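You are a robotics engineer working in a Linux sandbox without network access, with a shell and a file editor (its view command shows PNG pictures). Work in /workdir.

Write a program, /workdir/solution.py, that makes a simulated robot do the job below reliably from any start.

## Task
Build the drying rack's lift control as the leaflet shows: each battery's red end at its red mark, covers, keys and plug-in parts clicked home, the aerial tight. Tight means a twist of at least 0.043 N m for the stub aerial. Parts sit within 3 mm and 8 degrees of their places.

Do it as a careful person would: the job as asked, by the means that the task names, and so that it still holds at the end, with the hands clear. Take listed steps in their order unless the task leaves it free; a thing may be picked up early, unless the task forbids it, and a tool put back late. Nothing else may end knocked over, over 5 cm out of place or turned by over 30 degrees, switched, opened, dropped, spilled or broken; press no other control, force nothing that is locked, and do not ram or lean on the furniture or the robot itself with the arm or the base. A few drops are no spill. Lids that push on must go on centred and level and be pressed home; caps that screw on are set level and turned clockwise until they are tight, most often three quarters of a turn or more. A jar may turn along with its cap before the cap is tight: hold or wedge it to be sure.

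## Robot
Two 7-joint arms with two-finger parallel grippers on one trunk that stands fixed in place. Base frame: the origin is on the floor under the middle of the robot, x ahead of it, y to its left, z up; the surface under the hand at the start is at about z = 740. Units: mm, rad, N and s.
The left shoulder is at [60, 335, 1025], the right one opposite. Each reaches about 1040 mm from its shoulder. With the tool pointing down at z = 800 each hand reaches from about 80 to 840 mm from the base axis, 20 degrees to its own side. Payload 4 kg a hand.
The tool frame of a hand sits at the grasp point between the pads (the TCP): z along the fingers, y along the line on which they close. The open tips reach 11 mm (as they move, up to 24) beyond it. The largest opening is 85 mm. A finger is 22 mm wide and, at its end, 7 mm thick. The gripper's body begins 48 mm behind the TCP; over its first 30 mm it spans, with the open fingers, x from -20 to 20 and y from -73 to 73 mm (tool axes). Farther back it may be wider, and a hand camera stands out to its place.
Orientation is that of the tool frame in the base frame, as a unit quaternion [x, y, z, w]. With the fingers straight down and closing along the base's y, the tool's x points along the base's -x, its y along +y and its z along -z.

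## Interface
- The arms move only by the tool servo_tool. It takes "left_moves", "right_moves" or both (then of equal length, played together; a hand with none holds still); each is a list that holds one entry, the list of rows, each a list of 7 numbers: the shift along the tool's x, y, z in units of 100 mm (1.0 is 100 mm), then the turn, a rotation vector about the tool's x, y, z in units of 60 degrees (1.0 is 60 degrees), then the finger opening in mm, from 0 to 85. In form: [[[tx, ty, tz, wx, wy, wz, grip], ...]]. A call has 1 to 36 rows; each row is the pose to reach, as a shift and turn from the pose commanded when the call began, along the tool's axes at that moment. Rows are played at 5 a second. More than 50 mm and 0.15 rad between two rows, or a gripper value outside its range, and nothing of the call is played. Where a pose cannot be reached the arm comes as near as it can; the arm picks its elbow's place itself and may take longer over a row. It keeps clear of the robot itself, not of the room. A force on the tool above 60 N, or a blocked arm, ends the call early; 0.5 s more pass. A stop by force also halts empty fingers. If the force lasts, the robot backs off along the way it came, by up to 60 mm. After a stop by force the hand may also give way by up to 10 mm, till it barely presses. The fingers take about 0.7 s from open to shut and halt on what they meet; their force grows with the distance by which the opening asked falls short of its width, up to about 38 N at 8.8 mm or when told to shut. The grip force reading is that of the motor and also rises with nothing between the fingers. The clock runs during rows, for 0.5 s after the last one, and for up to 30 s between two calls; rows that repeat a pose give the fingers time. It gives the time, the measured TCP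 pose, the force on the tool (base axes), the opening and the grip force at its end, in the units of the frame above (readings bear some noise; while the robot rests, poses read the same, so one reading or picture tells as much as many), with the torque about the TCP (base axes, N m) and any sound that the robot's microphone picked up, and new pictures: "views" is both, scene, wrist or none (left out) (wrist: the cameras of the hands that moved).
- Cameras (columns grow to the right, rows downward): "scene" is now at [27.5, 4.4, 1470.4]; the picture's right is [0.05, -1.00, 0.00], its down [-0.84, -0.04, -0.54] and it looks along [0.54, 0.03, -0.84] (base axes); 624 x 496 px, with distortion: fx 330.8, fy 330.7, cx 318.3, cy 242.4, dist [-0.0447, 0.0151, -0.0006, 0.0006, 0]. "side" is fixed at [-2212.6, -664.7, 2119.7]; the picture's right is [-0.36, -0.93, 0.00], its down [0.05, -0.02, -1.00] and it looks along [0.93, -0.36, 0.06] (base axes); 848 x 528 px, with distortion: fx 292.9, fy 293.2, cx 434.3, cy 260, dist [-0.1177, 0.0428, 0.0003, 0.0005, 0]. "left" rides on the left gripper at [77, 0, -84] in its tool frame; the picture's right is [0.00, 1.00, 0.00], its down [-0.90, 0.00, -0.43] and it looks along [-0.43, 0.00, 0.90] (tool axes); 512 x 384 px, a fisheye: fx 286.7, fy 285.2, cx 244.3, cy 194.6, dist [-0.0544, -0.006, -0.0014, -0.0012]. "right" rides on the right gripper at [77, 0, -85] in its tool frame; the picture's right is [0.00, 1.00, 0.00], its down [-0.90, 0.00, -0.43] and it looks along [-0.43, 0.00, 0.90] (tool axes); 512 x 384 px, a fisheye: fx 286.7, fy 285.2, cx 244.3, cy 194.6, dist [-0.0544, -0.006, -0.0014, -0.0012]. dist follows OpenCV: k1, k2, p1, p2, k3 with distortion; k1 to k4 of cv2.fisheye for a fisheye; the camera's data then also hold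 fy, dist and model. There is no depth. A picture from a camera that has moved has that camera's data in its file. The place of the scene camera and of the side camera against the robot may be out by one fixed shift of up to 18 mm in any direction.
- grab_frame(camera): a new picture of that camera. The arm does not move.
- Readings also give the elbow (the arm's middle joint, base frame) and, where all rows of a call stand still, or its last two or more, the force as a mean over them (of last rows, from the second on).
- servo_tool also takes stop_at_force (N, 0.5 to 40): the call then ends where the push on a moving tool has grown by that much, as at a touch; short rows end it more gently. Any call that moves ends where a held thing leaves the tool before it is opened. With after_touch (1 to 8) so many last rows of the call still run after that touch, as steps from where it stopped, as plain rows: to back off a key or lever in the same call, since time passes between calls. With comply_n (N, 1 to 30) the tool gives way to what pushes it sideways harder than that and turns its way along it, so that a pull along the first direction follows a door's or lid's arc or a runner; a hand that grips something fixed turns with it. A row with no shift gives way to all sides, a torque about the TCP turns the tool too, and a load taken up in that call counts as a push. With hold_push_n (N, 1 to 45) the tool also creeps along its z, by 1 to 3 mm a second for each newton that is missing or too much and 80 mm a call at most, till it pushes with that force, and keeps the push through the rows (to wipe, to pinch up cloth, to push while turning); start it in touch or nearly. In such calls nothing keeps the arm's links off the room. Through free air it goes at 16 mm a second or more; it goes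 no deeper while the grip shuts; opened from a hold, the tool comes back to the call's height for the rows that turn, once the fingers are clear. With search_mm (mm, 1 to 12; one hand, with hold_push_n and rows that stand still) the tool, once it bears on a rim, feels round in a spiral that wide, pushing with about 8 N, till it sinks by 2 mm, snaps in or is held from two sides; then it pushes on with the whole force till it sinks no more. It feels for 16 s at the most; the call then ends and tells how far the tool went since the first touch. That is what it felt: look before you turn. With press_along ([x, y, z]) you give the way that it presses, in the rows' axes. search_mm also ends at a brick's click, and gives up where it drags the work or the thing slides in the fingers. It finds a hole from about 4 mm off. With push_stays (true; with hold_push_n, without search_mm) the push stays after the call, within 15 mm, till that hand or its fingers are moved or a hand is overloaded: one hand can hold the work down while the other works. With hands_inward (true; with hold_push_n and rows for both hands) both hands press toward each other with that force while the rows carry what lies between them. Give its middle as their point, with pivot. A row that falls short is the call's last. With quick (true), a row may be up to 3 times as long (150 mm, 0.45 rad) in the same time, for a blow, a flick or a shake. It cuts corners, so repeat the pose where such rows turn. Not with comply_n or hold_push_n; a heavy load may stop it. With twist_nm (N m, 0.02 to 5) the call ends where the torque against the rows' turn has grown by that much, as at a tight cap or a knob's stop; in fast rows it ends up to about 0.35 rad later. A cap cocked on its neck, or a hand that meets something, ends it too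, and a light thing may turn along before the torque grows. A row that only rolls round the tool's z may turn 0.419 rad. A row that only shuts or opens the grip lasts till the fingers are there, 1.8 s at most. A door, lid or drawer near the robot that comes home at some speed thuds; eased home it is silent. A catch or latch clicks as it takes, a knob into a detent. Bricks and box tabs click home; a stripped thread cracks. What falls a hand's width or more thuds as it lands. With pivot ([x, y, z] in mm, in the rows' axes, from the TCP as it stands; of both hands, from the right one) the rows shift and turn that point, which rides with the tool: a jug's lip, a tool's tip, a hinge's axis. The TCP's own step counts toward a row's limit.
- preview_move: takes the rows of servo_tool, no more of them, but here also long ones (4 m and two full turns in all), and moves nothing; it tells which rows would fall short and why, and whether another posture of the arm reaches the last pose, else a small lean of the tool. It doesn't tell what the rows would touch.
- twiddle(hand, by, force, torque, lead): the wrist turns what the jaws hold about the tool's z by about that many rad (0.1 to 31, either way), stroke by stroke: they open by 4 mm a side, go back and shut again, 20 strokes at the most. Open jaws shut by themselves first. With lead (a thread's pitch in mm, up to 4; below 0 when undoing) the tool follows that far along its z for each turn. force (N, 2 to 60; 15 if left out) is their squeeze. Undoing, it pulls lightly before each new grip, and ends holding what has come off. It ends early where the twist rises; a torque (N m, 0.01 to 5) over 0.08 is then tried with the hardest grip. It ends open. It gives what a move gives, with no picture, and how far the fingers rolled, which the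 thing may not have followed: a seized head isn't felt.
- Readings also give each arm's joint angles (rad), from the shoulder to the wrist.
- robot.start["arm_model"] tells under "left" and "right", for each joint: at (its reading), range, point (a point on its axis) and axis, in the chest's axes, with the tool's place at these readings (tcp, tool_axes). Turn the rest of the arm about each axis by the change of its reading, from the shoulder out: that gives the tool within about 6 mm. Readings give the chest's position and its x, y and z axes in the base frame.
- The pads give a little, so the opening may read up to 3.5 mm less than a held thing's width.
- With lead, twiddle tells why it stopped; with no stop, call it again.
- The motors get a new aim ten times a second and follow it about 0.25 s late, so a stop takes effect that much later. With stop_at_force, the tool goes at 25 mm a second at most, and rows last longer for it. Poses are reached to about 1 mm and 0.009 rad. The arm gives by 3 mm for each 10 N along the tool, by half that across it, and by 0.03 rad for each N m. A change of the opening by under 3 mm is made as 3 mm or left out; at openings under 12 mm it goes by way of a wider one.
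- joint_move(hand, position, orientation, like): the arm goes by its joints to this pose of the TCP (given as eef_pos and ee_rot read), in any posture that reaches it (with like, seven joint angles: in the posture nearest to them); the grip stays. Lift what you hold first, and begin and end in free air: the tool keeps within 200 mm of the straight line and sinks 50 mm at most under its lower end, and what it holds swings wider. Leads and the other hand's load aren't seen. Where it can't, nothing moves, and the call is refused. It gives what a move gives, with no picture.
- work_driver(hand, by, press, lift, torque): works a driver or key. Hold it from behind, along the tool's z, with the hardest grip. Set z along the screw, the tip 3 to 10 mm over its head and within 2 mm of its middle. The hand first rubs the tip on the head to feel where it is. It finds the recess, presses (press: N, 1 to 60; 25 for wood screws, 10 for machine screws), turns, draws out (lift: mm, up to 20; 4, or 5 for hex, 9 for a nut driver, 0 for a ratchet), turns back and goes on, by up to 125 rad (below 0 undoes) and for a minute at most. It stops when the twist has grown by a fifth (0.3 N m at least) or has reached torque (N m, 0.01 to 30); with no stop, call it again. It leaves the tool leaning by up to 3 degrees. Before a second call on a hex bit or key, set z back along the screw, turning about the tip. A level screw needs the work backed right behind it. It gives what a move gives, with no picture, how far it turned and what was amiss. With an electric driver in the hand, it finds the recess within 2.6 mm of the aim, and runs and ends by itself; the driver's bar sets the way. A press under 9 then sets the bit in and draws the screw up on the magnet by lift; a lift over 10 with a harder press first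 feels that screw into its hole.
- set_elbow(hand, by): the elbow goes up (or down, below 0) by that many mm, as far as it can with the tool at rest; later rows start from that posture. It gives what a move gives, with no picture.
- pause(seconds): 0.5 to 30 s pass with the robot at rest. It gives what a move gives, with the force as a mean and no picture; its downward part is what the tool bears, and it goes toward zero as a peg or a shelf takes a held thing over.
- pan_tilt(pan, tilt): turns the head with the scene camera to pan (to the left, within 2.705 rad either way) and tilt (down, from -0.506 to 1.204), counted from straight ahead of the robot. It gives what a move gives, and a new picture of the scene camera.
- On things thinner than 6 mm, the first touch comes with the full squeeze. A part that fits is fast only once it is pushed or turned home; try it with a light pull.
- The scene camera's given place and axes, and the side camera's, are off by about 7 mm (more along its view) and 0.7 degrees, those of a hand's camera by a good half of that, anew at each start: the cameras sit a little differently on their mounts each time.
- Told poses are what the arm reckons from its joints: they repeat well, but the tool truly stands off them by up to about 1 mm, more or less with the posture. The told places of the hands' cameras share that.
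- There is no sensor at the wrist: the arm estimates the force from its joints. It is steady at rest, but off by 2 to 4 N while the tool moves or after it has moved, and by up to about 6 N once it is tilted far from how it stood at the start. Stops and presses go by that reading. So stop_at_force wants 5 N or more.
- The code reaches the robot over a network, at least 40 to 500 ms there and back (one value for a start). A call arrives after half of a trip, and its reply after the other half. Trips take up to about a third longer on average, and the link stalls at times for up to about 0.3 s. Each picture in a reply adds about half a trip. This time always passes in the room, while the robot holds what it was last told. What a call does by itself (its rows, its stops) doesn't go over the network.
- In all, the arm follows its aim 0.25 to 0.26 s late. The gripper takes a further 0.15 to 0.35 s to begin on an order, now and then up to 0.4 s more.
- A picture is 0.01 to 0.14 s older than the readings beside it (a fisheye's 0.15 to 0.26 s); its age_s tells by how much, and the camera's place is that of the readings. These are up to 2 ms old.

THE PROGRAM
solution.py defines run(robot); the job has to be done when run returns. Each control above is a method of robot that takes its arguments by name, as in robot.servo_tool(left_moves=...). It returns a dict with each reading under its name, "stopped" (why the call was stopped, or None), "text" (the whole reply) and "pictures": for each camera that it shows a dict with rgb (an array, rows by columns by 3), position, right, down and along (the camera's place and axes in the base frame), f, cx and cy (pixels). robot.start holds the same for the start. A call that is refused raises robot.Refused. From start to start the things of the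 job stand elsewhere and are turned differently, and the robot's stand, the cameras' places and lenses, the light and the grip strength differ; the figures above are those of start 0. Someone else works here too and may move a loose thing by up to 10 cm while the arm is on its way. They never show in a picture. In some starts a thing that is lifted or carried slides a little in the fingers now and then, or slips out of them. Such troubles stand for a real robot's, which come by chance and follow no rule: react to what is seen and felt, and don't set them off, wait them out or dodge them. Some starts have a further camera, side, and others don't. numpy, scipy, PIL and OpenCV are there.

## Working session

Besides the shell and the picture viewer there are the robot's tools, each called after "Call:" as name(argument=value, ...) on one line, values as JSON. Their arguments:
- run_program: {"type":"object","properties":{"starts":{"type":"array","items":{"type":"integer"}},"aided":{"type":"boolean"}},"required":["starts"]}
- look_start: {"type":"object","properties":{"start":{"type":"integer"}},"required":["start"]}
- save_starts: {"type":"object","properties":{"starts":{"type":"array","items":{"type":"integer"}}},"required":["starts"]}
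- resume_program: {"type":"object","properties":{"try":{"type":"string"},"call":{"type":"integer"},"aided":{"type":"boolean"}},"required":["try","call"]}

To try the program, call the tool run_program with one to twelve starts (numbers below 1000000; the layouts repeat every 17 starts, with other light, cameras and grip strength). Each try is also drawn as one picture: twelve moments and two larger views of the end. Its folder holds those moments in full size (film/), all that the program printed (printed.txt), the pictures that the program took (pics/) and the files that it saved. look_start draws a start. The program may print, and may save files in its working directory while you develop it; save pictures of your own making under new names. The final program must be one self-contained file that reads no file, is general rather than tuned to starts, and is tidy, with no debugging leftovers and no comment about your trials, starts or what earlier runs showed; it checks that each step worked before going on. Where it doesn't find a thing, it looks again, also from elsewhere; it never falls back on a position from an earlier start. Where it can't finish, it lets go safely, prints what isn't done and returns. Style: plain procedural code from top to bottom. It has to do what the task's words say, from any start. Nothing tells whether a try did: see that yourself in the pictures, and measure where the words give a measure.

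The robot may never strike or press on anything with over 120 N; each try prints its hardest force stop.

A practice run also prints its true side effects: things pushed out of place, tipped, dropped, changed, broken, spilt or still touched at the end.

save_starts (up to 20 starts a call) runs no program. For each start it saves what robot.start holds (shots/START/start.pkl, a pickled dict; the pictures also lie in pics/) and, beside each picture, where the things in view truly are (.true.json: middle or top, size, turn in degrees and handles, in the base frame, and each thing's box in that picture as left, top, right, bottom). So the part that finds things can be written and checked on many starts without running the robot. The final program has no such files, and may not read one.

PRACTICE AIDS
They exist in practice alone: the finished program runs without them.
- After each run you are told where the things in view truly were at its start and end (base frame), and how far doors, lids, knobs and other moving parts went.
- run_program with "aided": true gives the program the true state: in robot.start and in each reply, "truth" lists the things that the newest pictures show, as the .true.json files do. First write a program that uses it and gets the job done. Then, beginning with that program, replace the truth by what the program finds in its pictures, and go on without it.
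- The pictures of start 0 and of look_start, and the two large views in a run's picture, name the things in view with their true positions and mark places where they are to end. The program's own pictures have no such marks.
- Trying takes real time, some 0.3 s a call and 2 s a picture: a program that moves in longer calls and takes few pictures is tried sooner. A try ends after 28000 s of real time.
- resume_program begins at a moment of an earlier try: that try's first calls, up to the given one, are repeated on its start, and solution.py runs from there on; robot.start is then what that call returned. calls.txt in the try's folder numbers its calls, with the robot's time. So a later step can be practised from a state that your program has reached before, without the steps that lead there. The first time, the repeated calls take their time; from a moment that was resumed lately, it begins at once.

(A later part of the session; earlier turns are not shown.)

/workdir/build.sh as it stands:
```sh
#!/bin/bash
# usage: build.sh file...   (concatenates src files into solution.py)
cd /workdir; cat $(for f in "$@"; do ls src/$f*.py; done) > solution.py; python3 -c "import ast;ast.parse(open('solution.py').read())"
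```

View /workdir/pics/v.jpg

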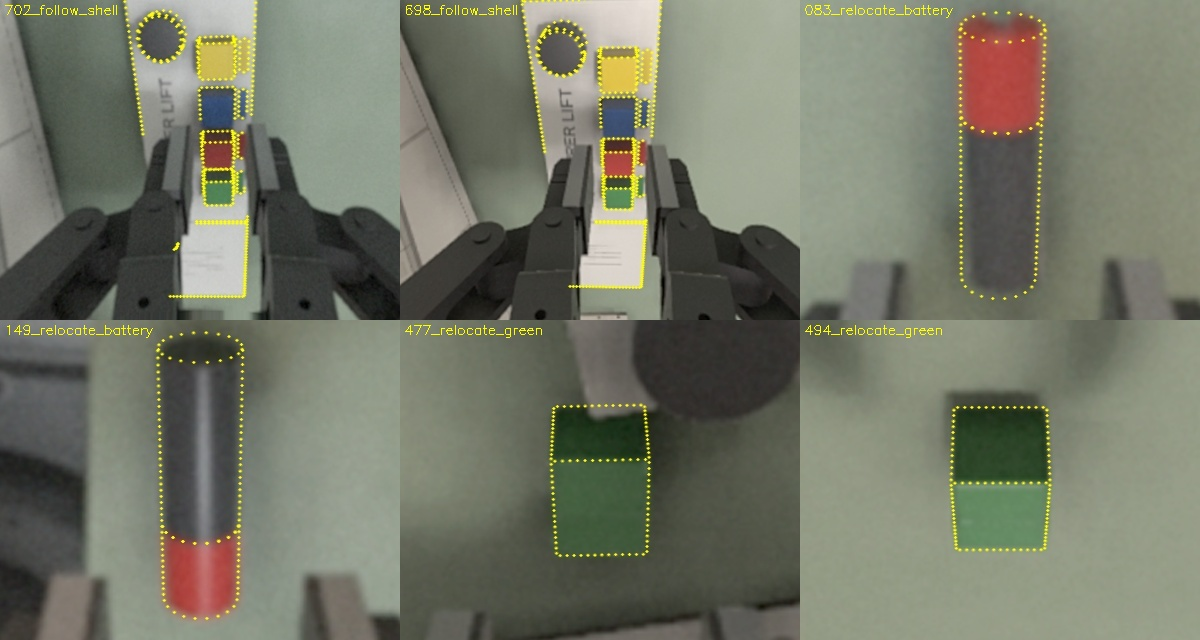

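```bash
cd /workdir; cat src/x6_exp.py; grep -A14 "TROUBLE the fingers missed" runs/037_start63/log.txt >/dev/null; grep "locate battery\|locate green" runs/037_start63/log.txt runs/037_start54/log.txt | grep -v relocate | cut -c1-150; ls runs | sed 's/_.*//' | sort | uniq -c | tail -12; du -sh runs; df -h /workdir | tail -1
```

```text
# ---- practice: drop parts over the shell
_engage, _done = engage, set()
def engage(hand, seat):
    kind = S.load.kind; n = len(S.todo); seed = int(abs(S.robot.start["left_eef_pos"][0]) * 10)
    rng = np.random.default_rng(seed + n)
    if (n + seed) % 2 == 0 and n not in _done:
        _done.add(n)
        off = S.shell.T @ frame((rng.uniform(-18, 18), rng.uniform(-12, 12), PARTS[kind].entry + 28)) @ seat @ flat(0, 0, 0, 0)
        travel(hand, frame(off[:3, 3], turn("z", rng.uniform(-15, 15)) @ off[:3, :3]) @ inv(S.held))
        S.load = None
        move(hand, S.aim[hand], grip=opening(hand) + 10, rest=5)
        raise Trouble("DROP %s" % kind)
    _engage(hand, seat)
runs/037_start63/log.txt:  locate battery 0.66 [531.6  245.88 746.94  97.62  45.37 -97.62]
runs/037_start63/log.txt:  locate battery 0.41 [641.67 201.47 746.93 -83.33  58.97  83.33]
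runs/037_start63/log.txt:  locate green 0.54 [610.32 -77.12 747.9  -27.28  86.97  27.28]
runs/037_start63/log.txt:  locate battery 0.54 [477.95 236.94 746.93  98.07  44.89 -98.07]
runs/037_start63/log.txt:  locate battery 0.52 [641.41 201.73 746.94 -83.34  58.97  83.34]
runs/037_start63/log.txt:  locate green 0.53 [609.97 -76.86 747.89 -26.26  87.19  26.26]
runs/037_start54/log.txt:  locate battery 0.44 [512.8  228.53 750.84  70.85  71.98 -87.  ]
runs/037_start54/log.txt:  locate battery 0.54 [ 570.3   246.4   750.96   96.06   27.49 -110.11]
runs/037_start54/log.txt:  locate green 0.60 [562.9  -81.6  747.94   8.93  89.68  -8.93]
runs/037_start54/log.txt:  locate battery 0.58 [ 460.15   44.89  746.94  120.05   14.33 -120.05]
runs/037_start54/log.txt:  locate battery 0.64 [ 570.15  246.65  750.56   96.1    41.14 -119.68]
runs/037_start54/log.txt:  locate green 0.62 [563.05 -81.76 747.91   8.63  89.7   -8.62]
runs/037_start54/log.txt:  locate green 0.61 [563.09 -81.68 747.93   8.7   89.69  -8.7 ]
runs/037_start54/log.txt:  locate green 0.62 [563.17 -81.62 747.92   8.85  89.68  -8.85]
runs/037_start54/log.txt:  locate green 0.52 [417.27 142.62 740.02   0.    -0.   -32.98]
      1 026
      1 027
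      4 028
      3 029
      5 030
      1 031
      6 032
      1 033
      1 034
      4 035
     11 036
      8 037
6.7G	runs
/dev/vda        252G  8.2G   74G  11% /
```

```bash
cd /workdir; cp -r src src_old5; cp solution.py dev/solution_037.py; ./build.sh a_ b_ c_ d_ e_ f_ g_ h_ z_ x6_; tail -3 solution.py
```

```text
        move(hand, S.aim[hand], grip=opening(hand) + 10, rest=5)
        raise Trouble("DROP %s" % kind)
    _engage(hand, seat)
```

Call:
run_program(starts=[51,52,53,56,57,60], aided=true)

```text
start 51: the program ran to its end; ended at 3465 s after 1492 calls; force stops 0; side effects: none; picture: runs/038_start51/film.png
truly, at the start (base frame, mm): control back shell middle [583.0, 55.0, 748.0], turned -52.0 degrees; battery middle [371.0, 180.0, 747.0], turned 112.0 degrees; battery middle [501.0, 151.0, 747.0], turned 48.0 degrees; circuit board middle [327.0, 49.0, 753.0], turned -59.0 degrees; radio module middle [442.0, -130.0, 745.0], turned -6.0 degrees; buzzer middle [385.0, -53.0, 745.0], turned 7.0 degrees; control face plate middle [486.0, -63.0, 749.0], turned -39.0 degrees; battery cover middle [743.0, -134.0, 749.0], turned 75.0 degrees; dimmer wheel middle [598.0, -154.0, 747.0], turned 104.0 degrees; stub aerial middle [642.0, -104.0, 748.0], turned 97.0 degrees; green key cap middle [455.0, 63.0, 748.0], turned 70.0 degrees; red key cap middle [715.0, -35.0, 748.0], turned 31.0 degrees; blue key cap middle [541.0, -172.0, 748.0], turned -97.0 degrees; yellow key cap middle [564.0, -251.0, 748.0], turned -38.0 degrees; control leaflet middle [678.0, 140.0, 887.0], turned -45.0 degrees; battery rest middle [444.0, 189.0, 743.0], turned -45.0 degrees
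truly, at the end (base frame, mm): control back shell middle [592.0, 55.0, 748.0], turned -48.0 degrees; circuit board middle [615.0, 29.0, 763.0], turned -48.0 degrees; control face plate middle [615.0, 29.0, 759.0], turned -48.0 degrees; battery cover middle [548.0, 104.0, 759.0], turned 132.0 degrees; dimmer wheel middle [656.0, 3.0, 776.0], turned 147.0 degrees; stub aerial middle [597.0, 67.0, 792.0], turned -72.0 degrees; green key cap middle [582.0, 48.0, 769.0], turned -48.0 degrees; red key cap middle [598.0, 30.0, 769.0], turned -139.0 degrees; blue key cap middle [614.0, 12.0, 769.0], turned -48.0 degrees; yellow key cap middle [631.0, -5.0, 769.0], turned 42.0 degrees; battery rest middle [444.0, 189.0, 743.0], turned -45.0 degrees; board rest middle [378.0, 109.0, 744.0], turned -44.0 degrees; control leaflet middle [678.0, 141.0, 887.0], turned -45.0 degrees; large gear middle [732.0, -265.0, 744.0], turned -45.0 degrees; guide roller middle [757.0, -368.0, 753.0], turned -45.0 degrees
Trying again, as the battery is not where it was.
Trying again, as DROP battery.
Trying again, as DROP buzzer.
Trying again, as there is no room for the hands.
Trying again, as there is no room for the hands.
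Trying again, as DROP cover.
Trying again, as DROP aerial.
Trying again, as the aerial is not where it was.
Trying again, as DROP green.
Trying again, as DROP red.
The lift control is built.
calls 1492 clock 3464.9 cpu 372

start 52: the program ran to its end; ended at 3834 s after 1610 calls; force stops 0; side effects: none; picture: runs/038_start52/film.png
truly, at the start (base frame, mm): control back shell middle [527.0, 60.0, 748.0], turned -45.0 degrees; battery middle [337.0, 222.0, 747.0], turned 38.0 degrees; battery middle [470.0, 192.0, 747.0], turned -147.0 degrees; circuit board middle [281.0, 107.0, 753.0], turned -151.0 degrees; radio module middle [476.0, -4.0, 745.0], turned -79.0 degrees; buzzer middle [432.0, 160.0, 745.0], turned -48.0 degrees; control face plate middle [527.0, -127.0, 749.0], turned -56.0 degrees; battery cover middle [667.0, -123.0, 749.0], turned -36.0 degrees; dimmer wheel middle [601.0, 77.0, 747.0], turned -34.0 degrees; stub aerial middle [650.0, -19.0, 748.0], turned 46.0 degrees; green key cap middle [407.0, 61.0, 748.0], turned -160.0 degrees; red key cap middle [694.0, -47.0, 748.0], turned 167.0 degrees; blue key cap middle [799.0, -67.0, 748.0], turned 127.0 degrees; yellow key cap middle [612.0, -240.0, 748.0], turned 3.0 degrees; control leaflet middle [642.0, 176.0, 887.0], turned -45.0 degrees; battery rest middle [408.0, 225.0, 743.0], turned -45.0 degrees
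truly, at the end (base frame, mm): control back shell middle [534.0, 65.0, 748.0], turned -49.0 degrees; circuit board middle [557.0, 39.0, 763.0], turned -49.0 degrees; control face plate middle [557.0, 39.0, 759.0], turned -49.0 degrees; battery cover middle [491.0, 115.0, 759.0], turned -49.0 degrees; dimmer wheel middle [597.0, 12.0, 776.0], turned 162.0 degrees; stub aerial middle [540.0, 77.0, 792.0], turned -27.0 degrees; green key cap middle [524.0, 59.0, 769.0], turned -139.0 degrees; red key cap middle [540.0, 41.0, 769.0], turned 131.0 degrees; blue key cap middle [556.0, 23.0, 769.0], turned 131.0 degrees; yellow key cap middle [572.0, 4.0, 769.0], turned 131.0 degrees; battery rest middle [408.0, 225.0, 743.0], turned -45.0 degrees; board rest middle [342.0, 146.0, 744.0], turned -46.0 degrees; control leaflet middle [642.0, 176.0, 887.0], turned -45.0 degrees; large gear middle [696.0, -230.0, 744.0], turned -45.0 degrees; guide roller middle [721.0, -332.0, 753.0], turned -45.0 degrees
Trying again, as DROP battery.
Trying again, as DROP board.
Trying again, as the fingers missed the board.
Trying again, as the fingers missed the board.
Trying again, as the fingers missed the radio.
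Trying again, as DROP radio.
Trying again, as DROP plate.
Trying again, as DROP wheel.
Trying again, as DROP yellow.
Trying again, as DROP blue.
The lift control is built.
calls 1610 clock 3834.1 cpu 393

start 53: the program ran to its end; ended at 2783 s after 1203 calls; force stops 0; side effects: none; picture: runs/038_start53/film.png
truly, at the start (base frame, mm): control back shell middle [535.0, -33.0, 748.0], turned -47.0 degrees; battery middle [381.0, 192.0, 747.0], turned 88.0 degrees; battery middle [513.0, 86.0, 747.0], turned -31.0 degrees; circuit board middle [365.0, -42.0, 753.0], turned -118.0 degrees; radio module middle [226.0, 34.0, 745.0], turned -9.0 degrees; buzzer middle [289.0, 120.0, 745.0], turned -54.0 degrees; control face plate middle [459.0, -147.0, 749.0], turned 170.0 degrees; battery cover middle [700.0, -112.0, 749.0], turned -49.0 degrees; dimmer wheel middle [624.0, -332.0, 747.0], turned -146.0 degrees; stub aerial middle [677.0, -185.0, 748.0], turned 107.0 degrees; green key cap middle [616.0, -6.0, 748.0], turned 53.0 degrees; red key cap middle [838.0, -79.0, 748.0], turned -158.0 degrees; blue key cap middle [460.0, 84.0, 748.0], turned -130.0 degrees; yellow key cap middle [618.0, -197.0, 748.0], turned -9.0 degrees; control leaflet middle [618.0, 131.0, 887.0], turned -45.0 degrees; large gear middle [696.0, -301.0, 744.0], turned -45.0 degrees
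truly, at the end (base frame, mm): control back shell middle [537.0, -35.0, 748.0], turned -52.0 degrees; circuit board middle [559.0, -63.0, 763.0], turned -52.0 degrees; control face plate middle [559.0, -62.0, 759.0], turned -52.0 degrees; battery cover middle [497.0, 16.0, 759.0], turned -52.0 degrees; dimmer wheel middle [598.0, -92.0, 776.0], turned -18.0 degrees; stub aerial middle [544.0, -24.0, 792.0], turned 112.0 degrees; green key cap middle [527.0, -42.0, 769.0], turned 38.0 degrees; red key cap middle [542.0, -60.0, 769.0], turned 38.0 degrees; blue key cap middle [557.0, -79.0, 769.0], turned -142.0 degrees; yellow key cap middle [572.0, -98.0, 769.0], turned -142.0 degrees; battery rest middle [408.0, 154.0, 743.0], turned -45.0 degrees; board rest middle [343.0, 74.0, 744.0], turned -45.0 degrees; control leaflet middle [612.0, 137.0, 887.0], turned -45.0 degrees; large gear middle [696.0, -301.0, 744.0], turned -45.0 degrees; guide roller middle [721.0, -403.0, 753.0], turned -45.0 degrees; thrust bush middle [771.0, -346.0, 744.0], turned -45.0 degrees
Trying again, as DROP battery.
Trying again, as DROP board.
Trying again, as DROP radio.
Trying again, as DROP plate.
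Trying again, as DROP wheel.
Trying again, as DROP yellow.
Trying again, as DROP blue.
The lift control is built.
calls 1203 clock 2783.0 cpu 289

start 56: the program ran to its end; ended at 2714 s after 1104 calls; force stops 1, the hardest at 60 N; side effects: none; picture: runs/038_start56/film.png
truly, at the start (base frame, mm): control back shell middle [552.0, -4.0, 748.0], turned -31.0 degrees; battery middle [378.0, 130.0, 751.0], turned -41.0 degrees; battery middle [469.0, 122.0, 747.0], turned 118.0 degrees; circuit board middle [272.0, 48.0, 758.0], turned 46.0 degrees; radio module middle [385.0, 225.0, 745.0], turned -140.0 degrees; buzzer middle [423.0, -42.0, 745.0], turned -94.0 degrees; control face plate middle [451.0, -112.0, 749.0], turned -129.0 degrees; battery cover middle [681.0, -147.0, 749.0], turned 86.0 degrees; dimmer wheel middle [549.0, -115.0, 747.0], turned 45.0 degrees; stub aerial middle [561.0, -188.0, 748.0], turned -142.0 degrees; green key cap middle [533.0, -264.0, 748.0], turned 75.0 degrees; red key cap middle [382.0, -63.0, 748.0], turned -39.0 degrees; blue key cap middle [649.0, -229.0, 748.0], turned 147.0 degrees; yellow key cap middle [423.0, 16.0, 748.0], turned -30.0 degrees; control leaflet middle [636.0, 120.0, 887.0], turned -45.0 degrees; battery rest middle [393.0, 147.0, 743.0], turned -41.0 degrees
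truly, at the end (base frame, mm): control back shell middle [556.0, 2.0, 748.0], turned -33.0 degrees; circuit board middle [585.0, -17.0, 763.0], turned -32.0 degrees; control face plate middle [585.0, -17.0, 759.0], turned -33.0 degrees; battery cover middle [501.0, 37.0, 759.0], turned -33.0 degrees; dimmer wheel middle [631.0, -32.0, 776.0], turned -115.0 degrees; stub aerial middle [558.0, 15.0, 792.0], turned 14.0 degrees; green key cap middle [548.0, -7.0, 769.0], turned -32.0 degrees; red key cap middle [569.0, -20.0, 769.0], turned -122.0 degrees; blue key cap middle [589.0, -33.0, 769.0], turned -123.0 degrees; yellow key cap middle [609.0, -46.0, 769.0], turned -32.0 degrees; battery rest middle [393.0, 147.0, 743.0], turned -41.0 degrees; board rest middle [343.0, 74.0, 744.0], turned -45.0 degrees; large gear middle [696.0, -301.0, 744.0], turned -45.0 degrees; control leaflet middle [636.0, 120.0, 887.0], turned -45.0 degrees; guide roller middle [721.0, -403.0, 753.0], turned -45.0 degrees; thrust bush middle [771.0, -346.0, 744.0], turned -45.0 degrees
Trying again, as the battery is not where it was.
Trying again, as DROP battery.
Trying again, as DROP buzzer.
Trying again, as DROP cover.
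Trying again, as DROP aerial.
Trying again, as DROP green.
Trying again, as DROP red.
The lift control is built.
calls 1104 clock 2714.3 cpu 273

start 57: the program ran to its end; ended at 2954 s after 1279 calls; force stops 0; side effects: ct face on the floor; ct up on the floor; picture: runs/038_start57/film.png
truly, at the start (base frame, mm): control back shell middle [598.0, 60.0, 748.0], turned -45.0 degrees; battery middle [454.0, 218.0, 751.0], turned -46.0 degrees; battery middle [518.0, 181.0, 747.0], turned 118.0 degrees; circuit board middle [400.0, 132.0, 758.0], turned 63.0 degrees; radio module middle [327.0, 68.0, 745.0], turned -74.0 degrees; buzzer middle [580.0, 160.0, 745.0], turned 20.0 degrees; control face plate middle [503.0, 36.0, 749.0], turned -44.0 degrees; battery cover middle [706.0, -51.0, 749.0], turned 114.0 degrees; dimmer wheel middle [555.0, -56.0, 747.0], turned 165.0 degrees; stub aerial middle [655.0, -123.0, 748.0], turned 35.0 degrees; green key cap middle [456.0, -57.0, 748.0], turned -68.0 degrees; red key cap middle [671.0, -201.0, 748.0], turned 21.0 degrees; blue key cap middle [587.0, -86.0, 748.0], turned 28.0 degrees; yellow key cap middle [686.0, -261.0, 748.0], turned 28.0 degrees; control leaflet middle [710.0, 178.0, 887.0], turned -46.0 degrees; battery rest middle [470.0, 234.0, 743.0], turned -46.0 degrees
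truly, at the end (base frame, mm): control back shell middle [586.0, 1.0, 748.0], turned 14.0 degrees; circuit board middle [620.0, 10.0, 763.0], turned 14.0 degrees; radio module middle [609.0, 20.0, 758.0], turned 14.0 degrees; buzzer middle [637.0, 27.0, 758.0], turned -71.0 degrees; control face plate middle [328.0, -405.0, 9.0], turned -46.0 degrees; battery cover middle [522.0, -15.0, 759.0], turned -166.0 degrees; dimmer wheel middle [587.0, -68.0, 747.0], turned -157.0 degrees; stub aerial middle [655.0, -123.0, 748.0], turned 35.0 degrees; green key cap middle [296.0, -1715.0, 10.0], turned -156.0 degrees; red key cap middle [671.0, -201.0, 748.0], turned 21.0 degrees; blue key cap middle [589.0, -90.0, 748.0], turned 13.0 degrees; yellow key cap middle [686.0, -261.0, 748.0], turned 28.0 degrees; control leaflet middle [710.0, 178.0, 887.0], turned -46.0 degrees
Trying again, as the battery is not where it was.
Trying again, as DROP battery.
Trying again, as the fingers missed the battery.
Trying again, as the battery is not where it was.
Trying again, as the fingers met something at the battery.
Trying again, as the fingers met something at the battery.
Trying again, as the fingers met something at the battery.
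Trying again, as the battery slipped out.
Trying again, as DROP buzzer.
Trying again, as the shell is not where it was.
Trying again, as DROP cover.
Trying again, as the plate is not to be seen.
Trying again, as the plate is not to be seen.
Trying again, as the plate is not to be seen.
Trying again, as the plate is not to be seen.
Trying again, as the plate is not to be seen.
Trying again, as the plate is not to be seen.
Trying again, as the plate is not to be seen.
Trying again, as the plate is not to be seen.
Stopped, as eight attempts have failed.  Not built in: plate, aerial, wheel, green, yellow, red, blue.
calls 1279 clock 2954.4 cpu 440

start 60: the program ran to its end; ended at 1256 s after 366 calls; force stops 0; side effects: none; picture: runs/038_start60/film.png
truly, at the start (base frame, mm): control back shell middle [633.0, 166.0, 748.0], turned -45.0 degrees; battery middle [496.0, 306.0, 751.0], turned -27.0 degrees; battery middle [516.0, 346.0, 751.0], turned -27.0 degrees; circuit board middle [385.0, 233.0, 759.0], turned -115.0 degrees; radio module middle [608.0, 282.0, 745.0], turned -33.0 degrees; buzzer middle [722.0, 185.0, 745.0], turned -68.0 degrees; control face plate middle [518.0, 102.0, 749.0], turned 119.0 degrees; battery cover middle [795.0, 67.0, 749.0], turned -136.0 degrees; dimmer wheel middle [734.0, -61.0, 747.0], turned 112.0 degrees; stub aerial middle [635.0, -18.0, 748.0], turned 110.0 degrees; green key cap middle [665.0, -105.0, 748.0], turned -65.0 degrees; red key cap middle [660.0, 234.0, 748.0], turned -44.0 degrees; blue key cap middle [747.0, -191.0, 748.0], turned 143.0 degrees; yellow key cap middle [721.0, 54.0, 748.0], turned -131.0 degrees; board rest middle [442.0, 240.0, 744.0], turned -45.0 degrees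; battery rest middle [506.0, 326.0, 743.0], turned -27.0 degrees
truly, at the end (base frame, mm): control back shell middle [634.0, 167.0, 748.0], turned -45.0 degrees; battery middle [597.0, 222.0, 755.0], turned -45.0 degrees; battery middle [532.0, 143.0, 747.0], turned 122.0 degrees; circuit board middle [385.0, 233.0, 759.0], turned -115.0 degrees; radio module middle [608.0, 282.0, 745.0], turned -33.0 degrees; control face plate middle [515.0, 100.0, 749.0], turned 121.0 degrees; battery cover middle [795.0, 67.0, 749.0], turned -136.0 degrees; dimmer wheel middle [734.0, -61.0, 747.0], turned 112.0 degrees; stub aerial middle [635.0, -18.0, 748.0], turned 110.0 degrees; green key cap middle [665.0, -105.0, 748.0], turned -65.0 degrees; red key cap middle [660.0, 234.0, 748.0], turned -44.0 degrees; yellow key cap middle [721.0, 54.0, 748.0], turned -131.0 degrees; board rest middle [442.0, 240.0, 744.0], turned -45.0 degrees; battery rest middle [507.0, 326.0, 743.0], turned -27.0 degrees; control leaflet middle [749.0, 282.0, 887.0], turned -45.0 degrees
Trying again, as DROP battery.
Trying again, as the battery is not where it was.
Trying again, as the battery is not where it was.
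Trying again, as the battery is not where it was.
Trying again, as the battery is not where it was.
Trying again, as the battery is not where it was.
Trying again, as the battery is not where it was.
Trying again, as the battery is not where it was.
Stopped, as eight attempts have failed.  Not built in: battery, board, buzzer, radio, cover, plate, aerial, wheel, green, yellow, red, blue.
calls 366 clock 1256.3 cpu 228
```

```bash
cd /workdir; cp dev/solution_037.py solution.py; grep -v '^  #\|travel' runs/038_start57/log.txt | grep -v "locate \(plate\|cover\|aerial\|wheel\|green\|red\|blue\|yellow\|buzzer\|radio\|board\) " | sed -n 1,140p | cut -c1-170
```

```text
  locate shell 0.56 [597.04  60.44 740.26   0.01   0.03 -45.01]
table right 739.9691428134092
  fingers left [-0.39 -2.47 -0.  ] 0.81840813 [np.float32(0.5), np.float32(0.6), np.float32(0.8)]
  fingers right [ 0.45  0.97 -0.94] 0.8923373 [np.float32(0.6), np.float32(0.7), np.float32(0.9)]
  locate shell 0.62 [596.87  61.07 740.06   0.01   0.03 -45.01]
  locate battery 0.68 [518.33 181.39 746.93 -89.08  53.93  89.08]
  locate battery 0.50 [452.61 219.92 750.63  35.66  83.8  -36.4 ]
STEP battery 56
  inspect battery 0.47 shift [ 0.72 -0.71 -0.01] turn [0.   0.   1.12] z 6.9 ERR [ 1.  -0.3 -0.1] tilt 0
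battery left True 3.5 [519.05 180.68 768.9 ] lean 0 call 64
  relocate battery 0.00 shift [ 4.48 -2.   -0.  ] turn [-0.   -0.    2.14] z 6.9 ERR [39.5 21.7 -0.1] tilt 122
TROUBLE the battery is not where it was
  locate shell 0.58 [596.98  61.12 740.17   0.     0.01 -44.93]
  locate battery 0.64 [483.4  157.36 746.94 -53.27  78.1   53.27]
  locate battery 0.43 [452.23 219.94 751.34  37.97  81.84 -33.48]
  inspect battery 0.47 shift [ 0.08 -0.09  0.04] turn [-0.    0.   -0.74] z 7.0 ERR [-0.5  0.3 -0. ] tilt 122
battery left True 3.5 [483.48 157.26 768.95] lean 0 call 134
  relocate battery 0.71 shift [-0.46 -0.09 -0.  ] turn [ 0.   -0.    0.74] z 7.0 ERR [-1.   0.2 -0. ] tilt 122
  slide [0.59, 0.56, 0.28, 0.27, 0.38, 0.46, 0.52]
  hold battery 0.59 shift [-0.68 -0.1   0.  ] turn [-0.    0.79 -0.24] z 7.0 ERR [-1.2 -1.4 -0. ] tilt 122
  slide [0.66, 0.67, 0.62, 0.4, 0.21, 0.48, 0.58]
  hold battery 0.66 shift [ 0.02 -0.18 -0.39] turn [-0.    0.2  -0.12] z 46.3 ERR [-0.9  2.1  0.3] tilt 122
  relocate shell 0.64 shift [-0.12  0.08 -0.03] turn [ 0.   -0.   -0.02] z 0.1 ERR [-1.1  1.2  0.6] tilt 0
  lag [ 0.48  0.38 -0.1   0.25 -0.12  0.13]
  engage battery [0. 0.] [0.13 0.11 4.81] 0
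  press battery [0.63 0.41 1.21] 0
  follow shell 0.61 shift [ 0.24 -0.66 -0.03] turn [ 0.   -0.   -0.01] z 0.1 ERR [-0.9  0.5  0.6] tilt 0
  thumb battery 25 [-0.03 -0.66 -0.2 ] 0
STEP battery 157
  inspect battery 0.41 shift [ 0.3   0.02 -0.01] turn [-7.92 10.3  -0.01] z 11.3 ERR [-1.5  2.   0.3] tilt 0
battery left True 15.6 [449.59 223.   774.39] lean 10 call 180
  relocate battery 0.36 shift [ 0.2  -0.42 -0.  ] turn [ 0.    0.   -0.62] z 11.3 ERR [-1.3  1.5  0.3] tilt 0
  slide [0.67, 0.67, 0.65, 0.29, 0.34, 0.49, 0.53]
  hold battery 0.67 shift [-0.2  -0.29  0.03] turn [-0.11  0.38 -0.57] z 11.3 ERR [-1.2  0.4  0.3] tilt 1
TROUBLE DROP battery
  locate shell 0.41 [597.36  60.75 740.13  -0.     0.01 -45.04]
  locate battery 0.09 [1099.4  -538.33  747.4    28.46   84.43  -30.55]
  on shell battery 0.13 [533.54 124.64 747.6  100.3   37.43 -98.5 ] ERR [-27.5   9.6  -7.4] tilt 121
  inspect battery 0.12 shift [-2.28  1.3  -0.66] turn [ 3.47  2.45 -0.69] z 6.9 ERR [-29.7  10.9  -8.1] tilt 121
battery left False 25.4 [531.26 125.93 761.84] lean 0 call 259
  relocate battery 0.15 shift [ 1.19 -1.37 -0.  ] turn [-0.    0.    0.41] z 6.9 ERR [-28.6   9.6  -8.1] tilt 121
TROUBLE the fingers missed the battery
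  locate shell 0.44 [597.    60.47 740.     0.     0.02 -44.87]
  locate battery 0.16 [1094.38 -550.79  750.98   49.21   67.66  -60.94]
  on shell battery 0.15 [536.71  93.94 750.88 -94.72  39.24 105.38] ERR [-6.3 -2.1 -8.1] tilt 26
  inspect battery 0.13 shift [ 0.64 -3.5  -3.94] turn [-4.36 -4.22 -3.15] z 6.9 ERR [ -5.6  -5.6 -12.1] tilt 26
battery left True 17.5 [530.38  89.88 769.25] lean 17 call 316
  relocate battery 0.08 shift [-2.81 -2.01 -0.  ] turn [ 0.   -0.    6.27] z 6.9 ERR [ -8.5  -7.6 -12.1] tilt 26
TROUBLE the battery is not where it was
  locate shell 0.40 [597.15  60.55 740.1    0.     0.01 -44.86]
  locate battery 0.12 [1029.95 -586.3   746.95   33.92   85.28  -33.92]
  on shell battery 0.16 [532.43  97.49 751.7  -86.27  35.38 106.31] ERR [-10.6   1.5  -7.3] tilt 26
  inspect battery 0.12 shift [ 0.21 -2.26 -4.2 ] turn [-20.91  -0.43   1.75] z 7.5 ERR [-10.4  -0.8 -11.5] tilt 26
battery left True 16.5 [537.61  89.95 771.22] lean 17 call 374
  relocate battery 0.13 shift [-0.01  2.98  0.  ] turn [-0.   -0.    2.08] z 7.5 ERR [-10.4   2.2 -11.5] tilt 26
TROUBLE the fingers met something at the battery
  locate shell 0.44 [596.71  60.76 740.06   0.     0.02 -44.78]
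  locate battery 0.14 [1100.27 -583.64  746.94  -34.98   84.98   34.98]
  on shell battery 0.15 [ 534.67  122.37  751.46   80.66   47.44 -104.71] ERR [-26.3   7.4  -3.5] tilt 121
  inspect battery 0.18 shift [ 0.59  2.54 -4.51] turn [  6.58 -11.46 -10.56] z 7.0 ERR [-25.7   9.9  -8. ] tilt 121
battery left True 22.8 [529.78 119.41 769.93] lean 10 call 428
  relocate battery 0.15 shift [-1.64 -0.19 -0.  ] turn [ 0.   -0.    0.41] z 7.0 ERR [-27.4   9.7  -8. ] tilt 121
TROUBLE the fingers met something at the battery
  locate shell 0.41 [597.07  60.46 740.07  -0.     0.01 -44.75]
  locate battery 0.10 [1022.54 -579.54  746.95   35.89   84.71  -35.89]
  on shell battery 0.17 [534.23 122.91 751.84  77.42  43.89 -95.  ] ERR [-26.8   7.9  -3.2] tilt 121
  inspect battery 0.19 shift [-0.51  0.56 -2.71] turn [ 12.61   6.45 -14.64] z 9.1 ERR [-27.3   8.5  -5.9] tilt 121
battery left True 30.8 [530.41 119.6  772.91] lean 17 call 488
  relocate battery 0.12 shift [-0.42  0.57 -0.  ] turn [-0.    0.   -3.69] z 9.1 ERR [-27.7   9.   -5.9] tilt 121
TROUBLE the fingers met something at the battery
  locate shell 0.43 [596.93  60.68 740.02   0.     0.02 -44.83]
  locate battery 0.10 [1099.49 -537.45  746.94   55.36   77.1   -55.36]
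  on shell battery 0.15 [538.38  92.59 752.   -97.24  70.46 117.01] ERR [-3.6 -4.4 -5. ] tilt 14
  inspect battery 0.16 shift [ 1.03  0.81 10.1 ] turn [ 3.91 -8.08  0.83] z 22.1 ERR [-2.6 -3.6  5.1] tilt 14
battery left True 7.3 [538.35  94.42 784.02] lean 4 call 548
  relocate battery 0.17 shift [-1.07 -0.59  0.  ] turn [-0.   -0.   -0.38] z 22.1 ERR [-3.7 -4.2  5.1] tilt 14
  slide [0.49, 0.26, 0.41, 0.32, 0.35, 0.46, 0.51]
  hold battery 0.49 shift [ 0.69 -0.09  0.05] turn [ 0.01 -0.8  -0.08] z 22.1 ERR [ 0.7 -0.5  5.1] tilt 13
  slide [0.47, 0.42, 0.51, 0.49, 0.44, 0.31, 0.63]
  hold battery 0.63 shift [0.12 0.26 1.88] turn [ 0.03  7.59 -0.58] z 43.7 ERR [ 0.4 -0.9  3.7] tilt 18
  relocate shell 0.08 shift [-4.96 -2.61 -0.  ] turn [ 0.   -0.    0.03] z 0.0 ERR [3.  5.1 0.5] tilt 0
TROUBLE the battery slipped out
  locate shell 0.51 [588.12  53.87 740.11   0.     0.01 -43.76]
  locate battery 0.55 [595.72 164.65 746.95 -98.64  44.26  98.64]
  inspect battery 0.39 shift [ 1.04 -0.46  0.01] turn [ 0.   0.  -0.9] z 7.0 ERR [ 0.8  0.2 -0. ] tilt 139
battery left True 30.3 [597.62 154.68 769.27] lean 17 call 617
  relocate battery 0.57 shift [-0.92  1.14 -0.  ] turn [-0.  -0.  -0.2] z 7.0 ERR [-0.2  1.3 -0. ] tilt 139
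  slide [0.56, 0.55, 0.3, 0.29, 0.33, 0.42, 0.38]
  hold battery 0.56 shift [-0.56 -0.1  -0.08] turn [ 0.01  0.42 -0.03] z 6.9 ERR [-0.6  0.7 -0.1] tilt 138
  slide [0.62, 0.61, 0.65, 0.37, 0.36, 0.46, 0.48]
  hold battery 0.62 shift [-0.13  0.04  0.14] turn [ 0.08  0.45 -0.41] z 45.7 ERR [-0.7  1.3 -0.3] tilt 126
  relocate shell 0.47 shift [-0.32  0.02 -0.02] turn [ 0.    0.   -0.07] z 0.1 ERR [-1.2  0.9  0.6] tilt 0
  lag [ 0.28  0.3  -0.39  0.12 -0.05 -0.14]
  engage battery [0. 0.] [-0.03 -0.23  0.88] 0
  press battery [-0.03  0.17  0.58] 0
  follow shell 0.47 shift [-1.04  0.35 -0.02] turn [0.  0.  0.1] z 0.1 ERR [-1.2  1.2  0.6] tilt 0
  thumb battery 25 [ 0.34 -0.87 -0.25] 0
STEP board 640
  inspect board 0.46 shift [ 0.29 -0.17 -0.06] turn [ 0.01 -0.   -0.06] z 6.0 ERR [-0.2  0.2  0.3] tilt 5
board left True 21.4 [415.45 161.78 768.47] lean 5 call 658
  slide [0.64, 0.64, 0.4, 0.3, 0.47, 0.34, 0.34]
  hold board 0.64 shift [-2.06  0.28 -0.17] turn [-0.07 -0.3  -0.78] z 5.9 ERR [-0.3  0.4 -0.8] tilt 5
  slide [0.67, 0.67, 0.67, 0.25, 0.23, 0.39, 0.37]
  hold board 0.67 shift [ 0.15  0.23 -0.56] turn [-0.13 -0.18 -0.11] z 53.5 ERR [-0.4  0.3 -0.1] tilt 0
  slide [0.65, 0.65, 0.65, 0.32, 0.21, 0.33, 0.34]
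  hold board 0.65 shift [0.14 0.29 0.02] turn [-0.11  0.18 -0.05] z 38.0 ERR [-0.8  1.2  0.4] tilt 0
  relocate shell 0.28 shift [ 1.03 -0.11  0.01] turn [-0.    0.    0.08] z 0.1 ERR [-0.2  1.1  0.6] tilt 0
  lag [ 0.11 -0.32 -0.63  0.37  0.14  0.07]
  engage board [0. 0.] [ 0.1  -0.35  1.37] 0
  press board [ 0.3  -0.35  1.37] 0
  follow shell 0.34 shift [ 0.15 -0.18  0.03] turn [0.   0.   0.02] z 0.1 ERR [-1.1  1.   0.6] tilt 0
  thumb board 25 [ 0.08 -1.13 -0.55] 0
STEP buzzer 685
  inspect buzzer 0.53 shift [-0.42  0.33  0.01] turn [ 0.    0.   -0.63] z 0.0 ERR [-0.4  1.  -0. ] tilt 0
  dimple buzzer 0.12 -0.35
buzzer left True 3.1 [577.61 160.01 766.94] lean 0 call 695
  slide [0.43, 0.42, 0.18, 0.27, 0.16, 0.34, 0.32]
  hold buzzer 0.43 shift [-0.34  0.09  0.  ] turn [ 0.01 -0.1  -0.  ] z 0.0 ERR [ 0.3  1.6 -0. ] tilt 0
TROUBLE DROP buzzer
  locate shell 0.43 [588.44  53.8  740.17   0.     0.   -43.54]
  on shell buzzer 0.36 [ 633.84   33.66  762.74 -164.95   61.3     0.68] ERR [-0.1  1.  -0.2] tilt 0
  inspect buzzer 0.32 shift [ 0.4  -0.85  0.73] turn [ 131.01 -119.38   -4.55] z 13.5 ERR [0.3 0.2 0.4] tilt 0
  dimple buzzer 0.12 -0.31
buzzer right True 5.6 [634.39  32.64 780.39] lean 1 call 769
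  slide [0.14, 0.15, 0.12, 0.2, 0.32, 0.13, 0.17]
  hold buzzer 0.32 shift [-6.89 -0.11 -0.03] turn [-0.04  0.01  0.01] z 13.5 ERR [-3.9 -0.9 -4.6] tilt 20
  slide [0.39, 0.39, 0.36, 0.3, 0.29, 0.39, 0.38]
  hold buzzer 0.39 shift [-0.08  0.03 -0.8 ] turn [-0.02 -0.04  0.01] z 42.1 ERR [-3.3  1.1 -4. ] tilt 21
  relocate shell 0.03 shift [ 3.7   2.86 -0.  ] turn [ 0.    0.   -0.46] z 0.2 ERR [ 8.1 54.7  0.7] tilt 0
TROUBLE the shell is not where it was
  locate shell 0.46 [583.07   2.61 740.06  -0.01   0.01  14.29]
  inspect buzzer 0.63 shift [ 0.4   0.1  -0.55] turn [  86.88 -157.48   -1.06] z 9.5 ERR [-0.6  0.4 -0.5] tilt 0
  dimple buzzer -0.36 0.12
buzzer left True 2.5 [387.61  45.24 766.48] lean 1 call 840
  slide [0.34, 0.31, 0.23, 0.18, 0.15, 0.3, 0.27]
  hold buzzer 0.34 shift [-0.94 -0.05 -0.01] turn [ 0.01 -0.09 -0.  ] z -0.4 ERR [ 0.3  1.1 -0.5] tilt 0
  slide [0.35, 0.34, 0.35, 0.24, 0.22, 0.33, 0.31]
  hold buzzer 0.35 shift [-0.08 -0.06 -0.59] turn [ 0.   -0.02 -0.  ] z 42.3 ERR [-1.1 -0.2  0.2] tilt 1
  relocate shell 0.19 shift [-0.06 -0.19  0.01] turn [-0.    0.    0.02] z 0.1 ERR [-1.   0.4  0.6] tilt 0
  lag [ 0.17  0.22  0.01  0.12 -0.23 -0.01]
```

```bash
cd /workdir; grep -n -A22 "^buzzer right True 5.6" runs/038_start57/log.txt | cut -c1-250; ls runs/038_start57 | grep -v pkl | sed -n '8,45p' | tr '\n' ' '
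```

```text
1229:buzzer right True 5.6 [634.39  32.64 780.39] lean 1 call 769
1230-  travel 0 0 7.4
1231-  #770 servo r 10  [633.9, 32.8, 825.9] F [1.1, 0.6, -0.7] g 25.9 el [356, -95, 1210] q [ 0.7  1.1  0.4  0.8 -0.4  1.3 -0.1]
1232-  #771 grab_frame {'camera': 'right'}
1233-  relocate buzzer 0.39 shift [ 0.35 -0.07 -0.  ] turn [-0.    0.    0.09] z 13.5 ERR [0.7 0.1 0.4] tilt 0
1234-  #772 servo r 2  [634.3, 32.8, 801.8] F [1.0, 0.5, -0.1] g 25.9 el [356, -89, 1202] q [ 0.7  1.1  0.5  0.8 -0.4  1.3 -0.1]
1235-  #773 servo r 7 {'stop_at_force': 12} [634.8, 32.4, 778.8] F [0.5, 0.4, 0.3] g 25.9 el [360, -86, 1191] q [ 0.7  1.2  0.4  0.8 -0.5  1.2 -0.1]
1236-  #774 servo r 6  [634.8, 32.4, 778.7] F [1.0, 0.9, 0.2] g 15.1 el [360, -86, 1191] q [ 0.7  1.2  0.4  0.8 -0.5  1.2 -0.1] heard: thud, thud, thud, thud
1237-  #775 grab_frame {'camera': 'right'}
1238-  slide [0.14, 0.15, 0.12, 0.2, 0.32, 0.13, 0.17]
1239-  hold buzzer 0.32 shift [-6.89 -0.11 -0.03] turn [-0.04  0.01  0.01] z 13.5 ERR [-3.9 -0.9 -4.6] tilt 20
1240-  #776 servo r 4  [634.5, 32.6, 809.6] F [0.0, 1.0, -0.9] g 15.1 el [355, -91, 1205] q [ 0.7  1.1  0.4  0.8 -0.4  1.3 -0.1]
1241-  travel 0 0 1.7
1242-  #777 servo r 11  [644.4, 22.4, 806.5] F [1.0, 0.3, -0.5] g 15.1 el [359, -86, 1192] q [ 0.7  1.2  0.5  0.7 -0.5  1.3 -0.6]
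1243-  #778 grab_frame {'camera': 'right'}
1244-  slide [0.39, 0.39, 0.36, 0.3, 0.29, 0.39, 0.38]
1245-  hold buzzer 0.39 shift [-0.08  0.03 -0.8 ] turn [-0.02 -0.04  0.01] z 42.1 ERR [-3.3  1.1 -4. ] tilt 21
1246-  relocate shell 0.03 shift [ 3.7   2.86 -0.  ] turn [ 0.    0.   -0.46] z 0.2 ERR [ 8.1 54.7  0.7] tilt 0
1247-TROUBLE the shell is not where it was
1248-  #779 servo r 5  [645.1, 21.8, 870.3] F [1.4, 0.9, -0.9] g 15.1 el [357, -98, 1212] q [ 0.7  1.1  0.5  0.6 -0.5  1.5 -0.6]
1249-  travel 0 0 8.0
1250-  #780 servo r 20  [389.5, 42.7, 793.9] F [1.4, 0.5, 0.3] g 15.1 el [153, -25, 1300] q [ 1.3  0.8  0.8  1.7 -0.7  0.9 -1.5]
1251-  #781 servo r 2  [389.8, 42.4, 775.8] F [0.4, 0.8, 1.1] g 15.1 el [160, -19, 1291] q [ 1.3  0.9  0.7  1.7 -0.7  0.9 -1.5]
153_follow_shell.jpg 180_inspect_battery.jpg 185_relocate_battery.jpg 189_hold_battery.jpg 259_inspect_battery.jpg 262_relocate_battery.jpg 316_inspect_battery.jpg 319_relocate_battery.jpg 374_inspect_battery.jpg 378_relocate_battery.jpg 428_inspect_battery.jpg 433_relocate_battery.jpg 488_inspect_battery.jpg 493_relocate_battery.jpg 548_inspect_battery.jpg 552_relocate_battery.jpg 556_hold_battery.jpg 559_hold_battery.jpg 559_relocate_shell.jpg 617_inspect_battery.jpg 622_relocate_battery.jpg 626_hold_battery.jpg 630_hold_battery.jpg 630_relocate_shell.jpg 636_follow_shell.jpg 658_inspect_board.jpg 663_relocate_board.jpg 667_hold_board.jpg 672_hold_board.jpg 675_hold_board.jpg 675_relocate_shell.jpg 681_follow_shell.jpg 695_inspect_buzzer.jpg 701_relocate_buzzer.jpg 705_hold_buzzer.jpg 769_inspect_buzzer.jpg 771_relocate_buzzer.jpg 775_hold_buzzer.jpg 
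```

```bash
cd /workdir; grep -v '^  #\|travel' runs/038_start60/log.txt | grep -v "locate \(plate\|cover\|aerial\|wheel\|green\|red\|blue\|yellow\|buzzer\|radio\|board\) " | sed -n 18,60p | cut -c1-170; grep -n -B6 -A4 "stopped.*\(force\|blocked\)" runs/038_start56/log.txt | grep -v stop_at_force | cut -c1-250 | head -40
```

```text
  engage battery [0. 0.] [ 0.01 -0.07  4.  ] 0
  press battery [0.81 0.03 1.  ] 0
  follow shell 0.52 shift [ 0.64  0.86 -0.02] turn [-0.   -0.   -0.12] z 0.0 ERR [0.4 0.  0.5] tilt 0
  thumb battery 25 [-0.33 -0.08  1.22] 0
STEP battery 68
  inspect battery 0.32 shift [-0.29 -0.16 -0.31] turn [ 18.6  -10.61   0.4 ] z 11.2 ERR [0.5 0.2 0.2] tilt 0
battery left True 11.6 [512.19 348.41 774.17] lean 12 call 77
  relocate battery 0.30 shift [-0.02 -0.44 -0.  ] turn [ 0.    0.   -0.44] z 11.2 ERR [ 0.5 -0.3  0.2] tilt 0
  slide [0.52, 0.52, 0.49, 0.25, 0.34, 0.36, 0.51]
  hold battery 0.52 shift [-0.9  -0.2   0.17] turn [-0.07  0.84 -0.3 ] z 11.2 ERR [ 0.3 -0.4  0.2] tilt 4
TROUBLE DROP battery
  locate shell 0.48 [634.96 166.74 740.1   -0.01  -0.01 -45.2 ]
  locate battery 0.40 [532.59 141.31 746.95 -91.57  51.57  91.57]
  inspect battery 0.31 shift [-0.48  0.1   1.09] turn [-2.19  3.87  1.04] z 8.0 ERR [ 0.1 -1.6  1. ] tilt 171
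battery left False 32.0 [541.48 147.27 764.27] lean 14 call 124
  relocate battery 0.38 shift [ 5.44  3.03 -0.  ] turn [0.   0.   0.24] z 8.0 ERR [5.6 1.4 1. ] tilt 171
TROUBLE the battery is not where it was
  locate shell 0.52 [634.68 166.9  740.15  -0.01  -0.   -45.24]
  locate battery 0.35 [532.34 142.14 750.79 -84.83  41.96  95.14]
  on shell battery 0.35 [532.34 142.14 750.79 -84.83  41.96  95.14] ERR [ 0.3 -0.9  3.8] tilt 171
  inspect battery 0.30 shift [-0.02 -0.76 -2.79] turn [-5.47 -7.6  -1.09] z 8.0 ERR [ 0.3 -1.6  1. ] tilt 171
battery left False 31.5 [541.72 147.18 764.28] lean 14 call 164
  relocate battery 0.38 shift [ 5.26  3.32 -0.  ] turn [0.   0.   0.23] z 8.0 ERR [5.6 1.7 1. ] tilt 171
TROUBLE the battery is not where it was
  locate shell 0.49 [634.73 166.89 740.05  -0.    -0.   -45.22]
  locate battery 0.41 [532.17 141.61 746.94 -92.62  50.55  92.62]
  inspect battery 0.32 shift [ 0.24 -0.22  1.27] turn [ 3.21 -5.46 -0.79] z 8.2 ERR [ 0.4 -1.6  1.2] tilt 171
battery left False 31.1 [541.75 147.28 764.47] lean 14 call 205
  relocate battery 0.38 shift [ 5.49  3.23 -0.01] turn [0.  0.  0.7] z 8.2 ERR [5.9 1.6 1.2] tilt 171
TROUBLE the battery is not where it was
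  locate shell 0.51 [634.72 166.81 740.15  -0.     0.   -45.19]
  locate battery 0.28 [531.95 142.3  755.86 -94.48  48.49  87.92]
  on shell battery 0.28 [531.95 142.3  755.86 -94.48  48.49  87.92] ERR [-0.1 -0.7  8.9] tilt 171
  inspect battery 0.28 shift [ 0.46 -0.78 -7.79] turn [-0.82  3.44  0.77] z 8.1 ERR [ 0.4 -1.5  1.1] tilt 171
battery left False 31.6 [541.6  147.65 764.28] lean 14 call 244
  relocate battery 0.38 shift [ 5.55  3.28 -0.  ] turn [ 0.   -0.    0.63] z 8.1 ERR [6.  1.8 1.1] tilt 171
TROUBLE the battery is not where it was
  locate shell 0.52 [634.7  167.06 740.03  -0.01  -0.01 -45.2 ]
  locate battery 0.40 [532.6  140.91 754.31 -96.36  59.77  91.89]
  inspect battery 0.32 shift [-0.22  0.44 -6.58] turn [ 3.41  6.82 -0.39] z 7.7 ERR [ 0.4 -1.6  0.7] tilt 171
battery left False 31.3 [541.83 147.07 764.01] lean 14 call 285
  relocate battery 0.40 shift [ 4.81  3.22 -0.01] turn [0.   0.   0.18] z 7.7 ERR [5.2 1.6 0.7] tilt 171
TROUBLE the battery is not where it was
82-  #65 grab_frame {'camera': 'right'}
83-  locate shell 0.50 [551.19  -3.22 740.27   0.     0.03 -31.25]
84-  locate plate 0.58 [ 450.39 -111.63  740.16   -0.      0.   -128.97]
85-  locate cover 0.72 [ 680.51 -146.75  740.09   -0.     -0.     86.24]
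86-  travel 0 0 2.0
87-  #66 servo r 33  [617.0, -331.1, 778.7] F [1.3, -0.9, 2.0] g 0.0 el [383, -256, 1285] q [ 0.2  0.9  0.4  1.4 -0.4  0.9 -2. ]
89-table right 739.6691428134092
90-  #68 servo r 4  [616.9, -331.1, 809.6] F [-0.1, 1.5, 0.0] g 0.0 el [370, -256, 1300] q [ 0.3  0.9  0.5  1.4 -0.4  1.  -2. ]
91-  fingers left [-0.31  0.25  0.61] 0.8603309 [np.float32(0.7), np.float32(0.8), np.float32(0.9)]
92-  fingers right [-0.14 -0.1  -0.01] 0.8129507 [np.float32(0.6), np.float32(0.7), np.float32(0.8)]
--
227-  #146 servo l 4  [527.5, 98.9, 793.8] F [0.1, 0.1, -0.3] g 50.3 el [331, 216, 1326] q [ 0.4  0.8 -0.3  1.7  0.6  0.8  1.4]
228-  travel 0 0 0.9
229-  #147 servo l 4  [482.1, 99.4, 793.6] F [0.0, 1.0, -0.2] g 50.3 el [304, 205, 1344] q [ 0.5  0.7 -0.2  1.8  0.7  0.7  1.3]
230-  #148 servo l 5  [438.5, 98.1, 793.2] F [-0.6, 0.6, 0.3] g 50.3 el [283, 197, 1356] q [ 0.6  0.7 -0.2  1.9  0.7  0.6  1.2]
231-  #149 servo l 1  [438.5, 98.2, 793.2] F [-0.7, 0.5, 0.4] g 50.3 el [283, 197, 1356] q [ 0.6  0.7 -0.2  1.9  0.7  0.6  1.2]
232-  #150 servo l 2  [437.8, 98.3, 775.4] F [-0.6, 0.4, 1.3] g 50.3 el [290, 186, 1347] q [ 0.6  0.7 -0.2  1.9  0.7  0.6  1.2]
234-  #152 servo l 4  [437.9, 98.1, 763.6] F [-0.2, 0.8, 1.3] g 60.5 el [294, 179, 1340] q [ 0.6  0.7 -0.2  1.9  0.7  0.6  1.1]
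235-  #153 servo l 7  [437.9, 98.7, 818.4] F [-0.1, 0.4, 1.1] g 60.5 el [272, 212, 1369] q [ 0.5  0.6 -0.3  1.9  0.6  0.7  1.3]
236-  travel 0 0 6.7
237-  #154 servo l 5  [437.9, 105.0, 818.5] F [-0.5, -0.6, 0.2] g 85.0 el [278, 218, 1367] q [ 0.5  0.6 -0.2  1.9  0.5  0.7  1.1]
--
286-  #191 grab_frame {'camera': 'left'}
287-  slide [0.52, 0.51, 0.52, 0.26, 0.3, 0.38, 0.34]
288-  hold battery 0.52 shift [-0.08  0.47 -0.42] turn [-0.01  0.31  0.31] z 46.1 ERR [ 0.3 -0.4  0.1] tilt 157
289-  relocate shell 0.55 shift [-0.21 -0.19 -0.04] turn [-0.   -0.   -0.06] z -0.1 ERR [-0.9  0.5  0.4] tilt 0
290-  #192 servo l 4  [490.0, 20.1, 788.1] F [-0.3, 0.0, 1.8] g 14.0 el [299, 133, 1310] q [ 0.7  0.8  0.2  1.5 -0.2  0.9  0. ]
291-  lag [-0.07  0.44 -0.18  0.17  0.23 -0.01]
293-  engage battery [0. 0.] [ 0.59 -0.85  0.82] 0
295-  press battery [ 0.29 -0.45  0.82] 0
296-  #195 servo l 4  [489.8, 20.5, 777.6] F [-0.1, -0.4, 1.0] g 18.7 el [303, 131, 1305] q [ 0.7  0.8  0.1  1.5 -0.2  0.8  0. ]
297-  #196 servo l 6  [489.6, 20.2, 817.5] F [-1.0, 1.1, 0.8] g 18.7 el [288, 142, 1324] q [ 0.7  0.8  0.2  1.5 -0.1  0.9  0. ]
298-  #197 grab_frame {'camera': 'left'}
299-  follow shell 0.55 shift [-0.56  1.52 -0.04] turn [-0.   -0.    0.03] z -0.1 ERR [-0.5  0.   0.4] tilt 0
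300-  #198 servo l 4  [489.5, 20.3, 817.3] F [-1.0, 1.1, 0.7] g 0.0 el [288, 142, 1324] q [ 0.7  0.8  0.2  1.5 -0.1  0.9  0. ]
301-  #199 servo l 3  [488.4, 20.7, 797.9] F [0.2, -0.1, 0.6] g 0.0 el [295, 137, 1316] q [ 0.7  0.8  0.1  1.5 -0.1  0.9  0. ]
303-  thumb battery 25 [ 0.12 -1.21 -0.47] 0
304-  #201 servo l 3  [488.8, 21.0, 820.6] F [-0.4, 0.9, 0.5] g 0.0 el [287, 144, 1326] q [ 0.7  0.8  0.1  1.5 -0.1  0.9  0. ]
305-STEP battery 201
306-  travel 0 0 2.3
```

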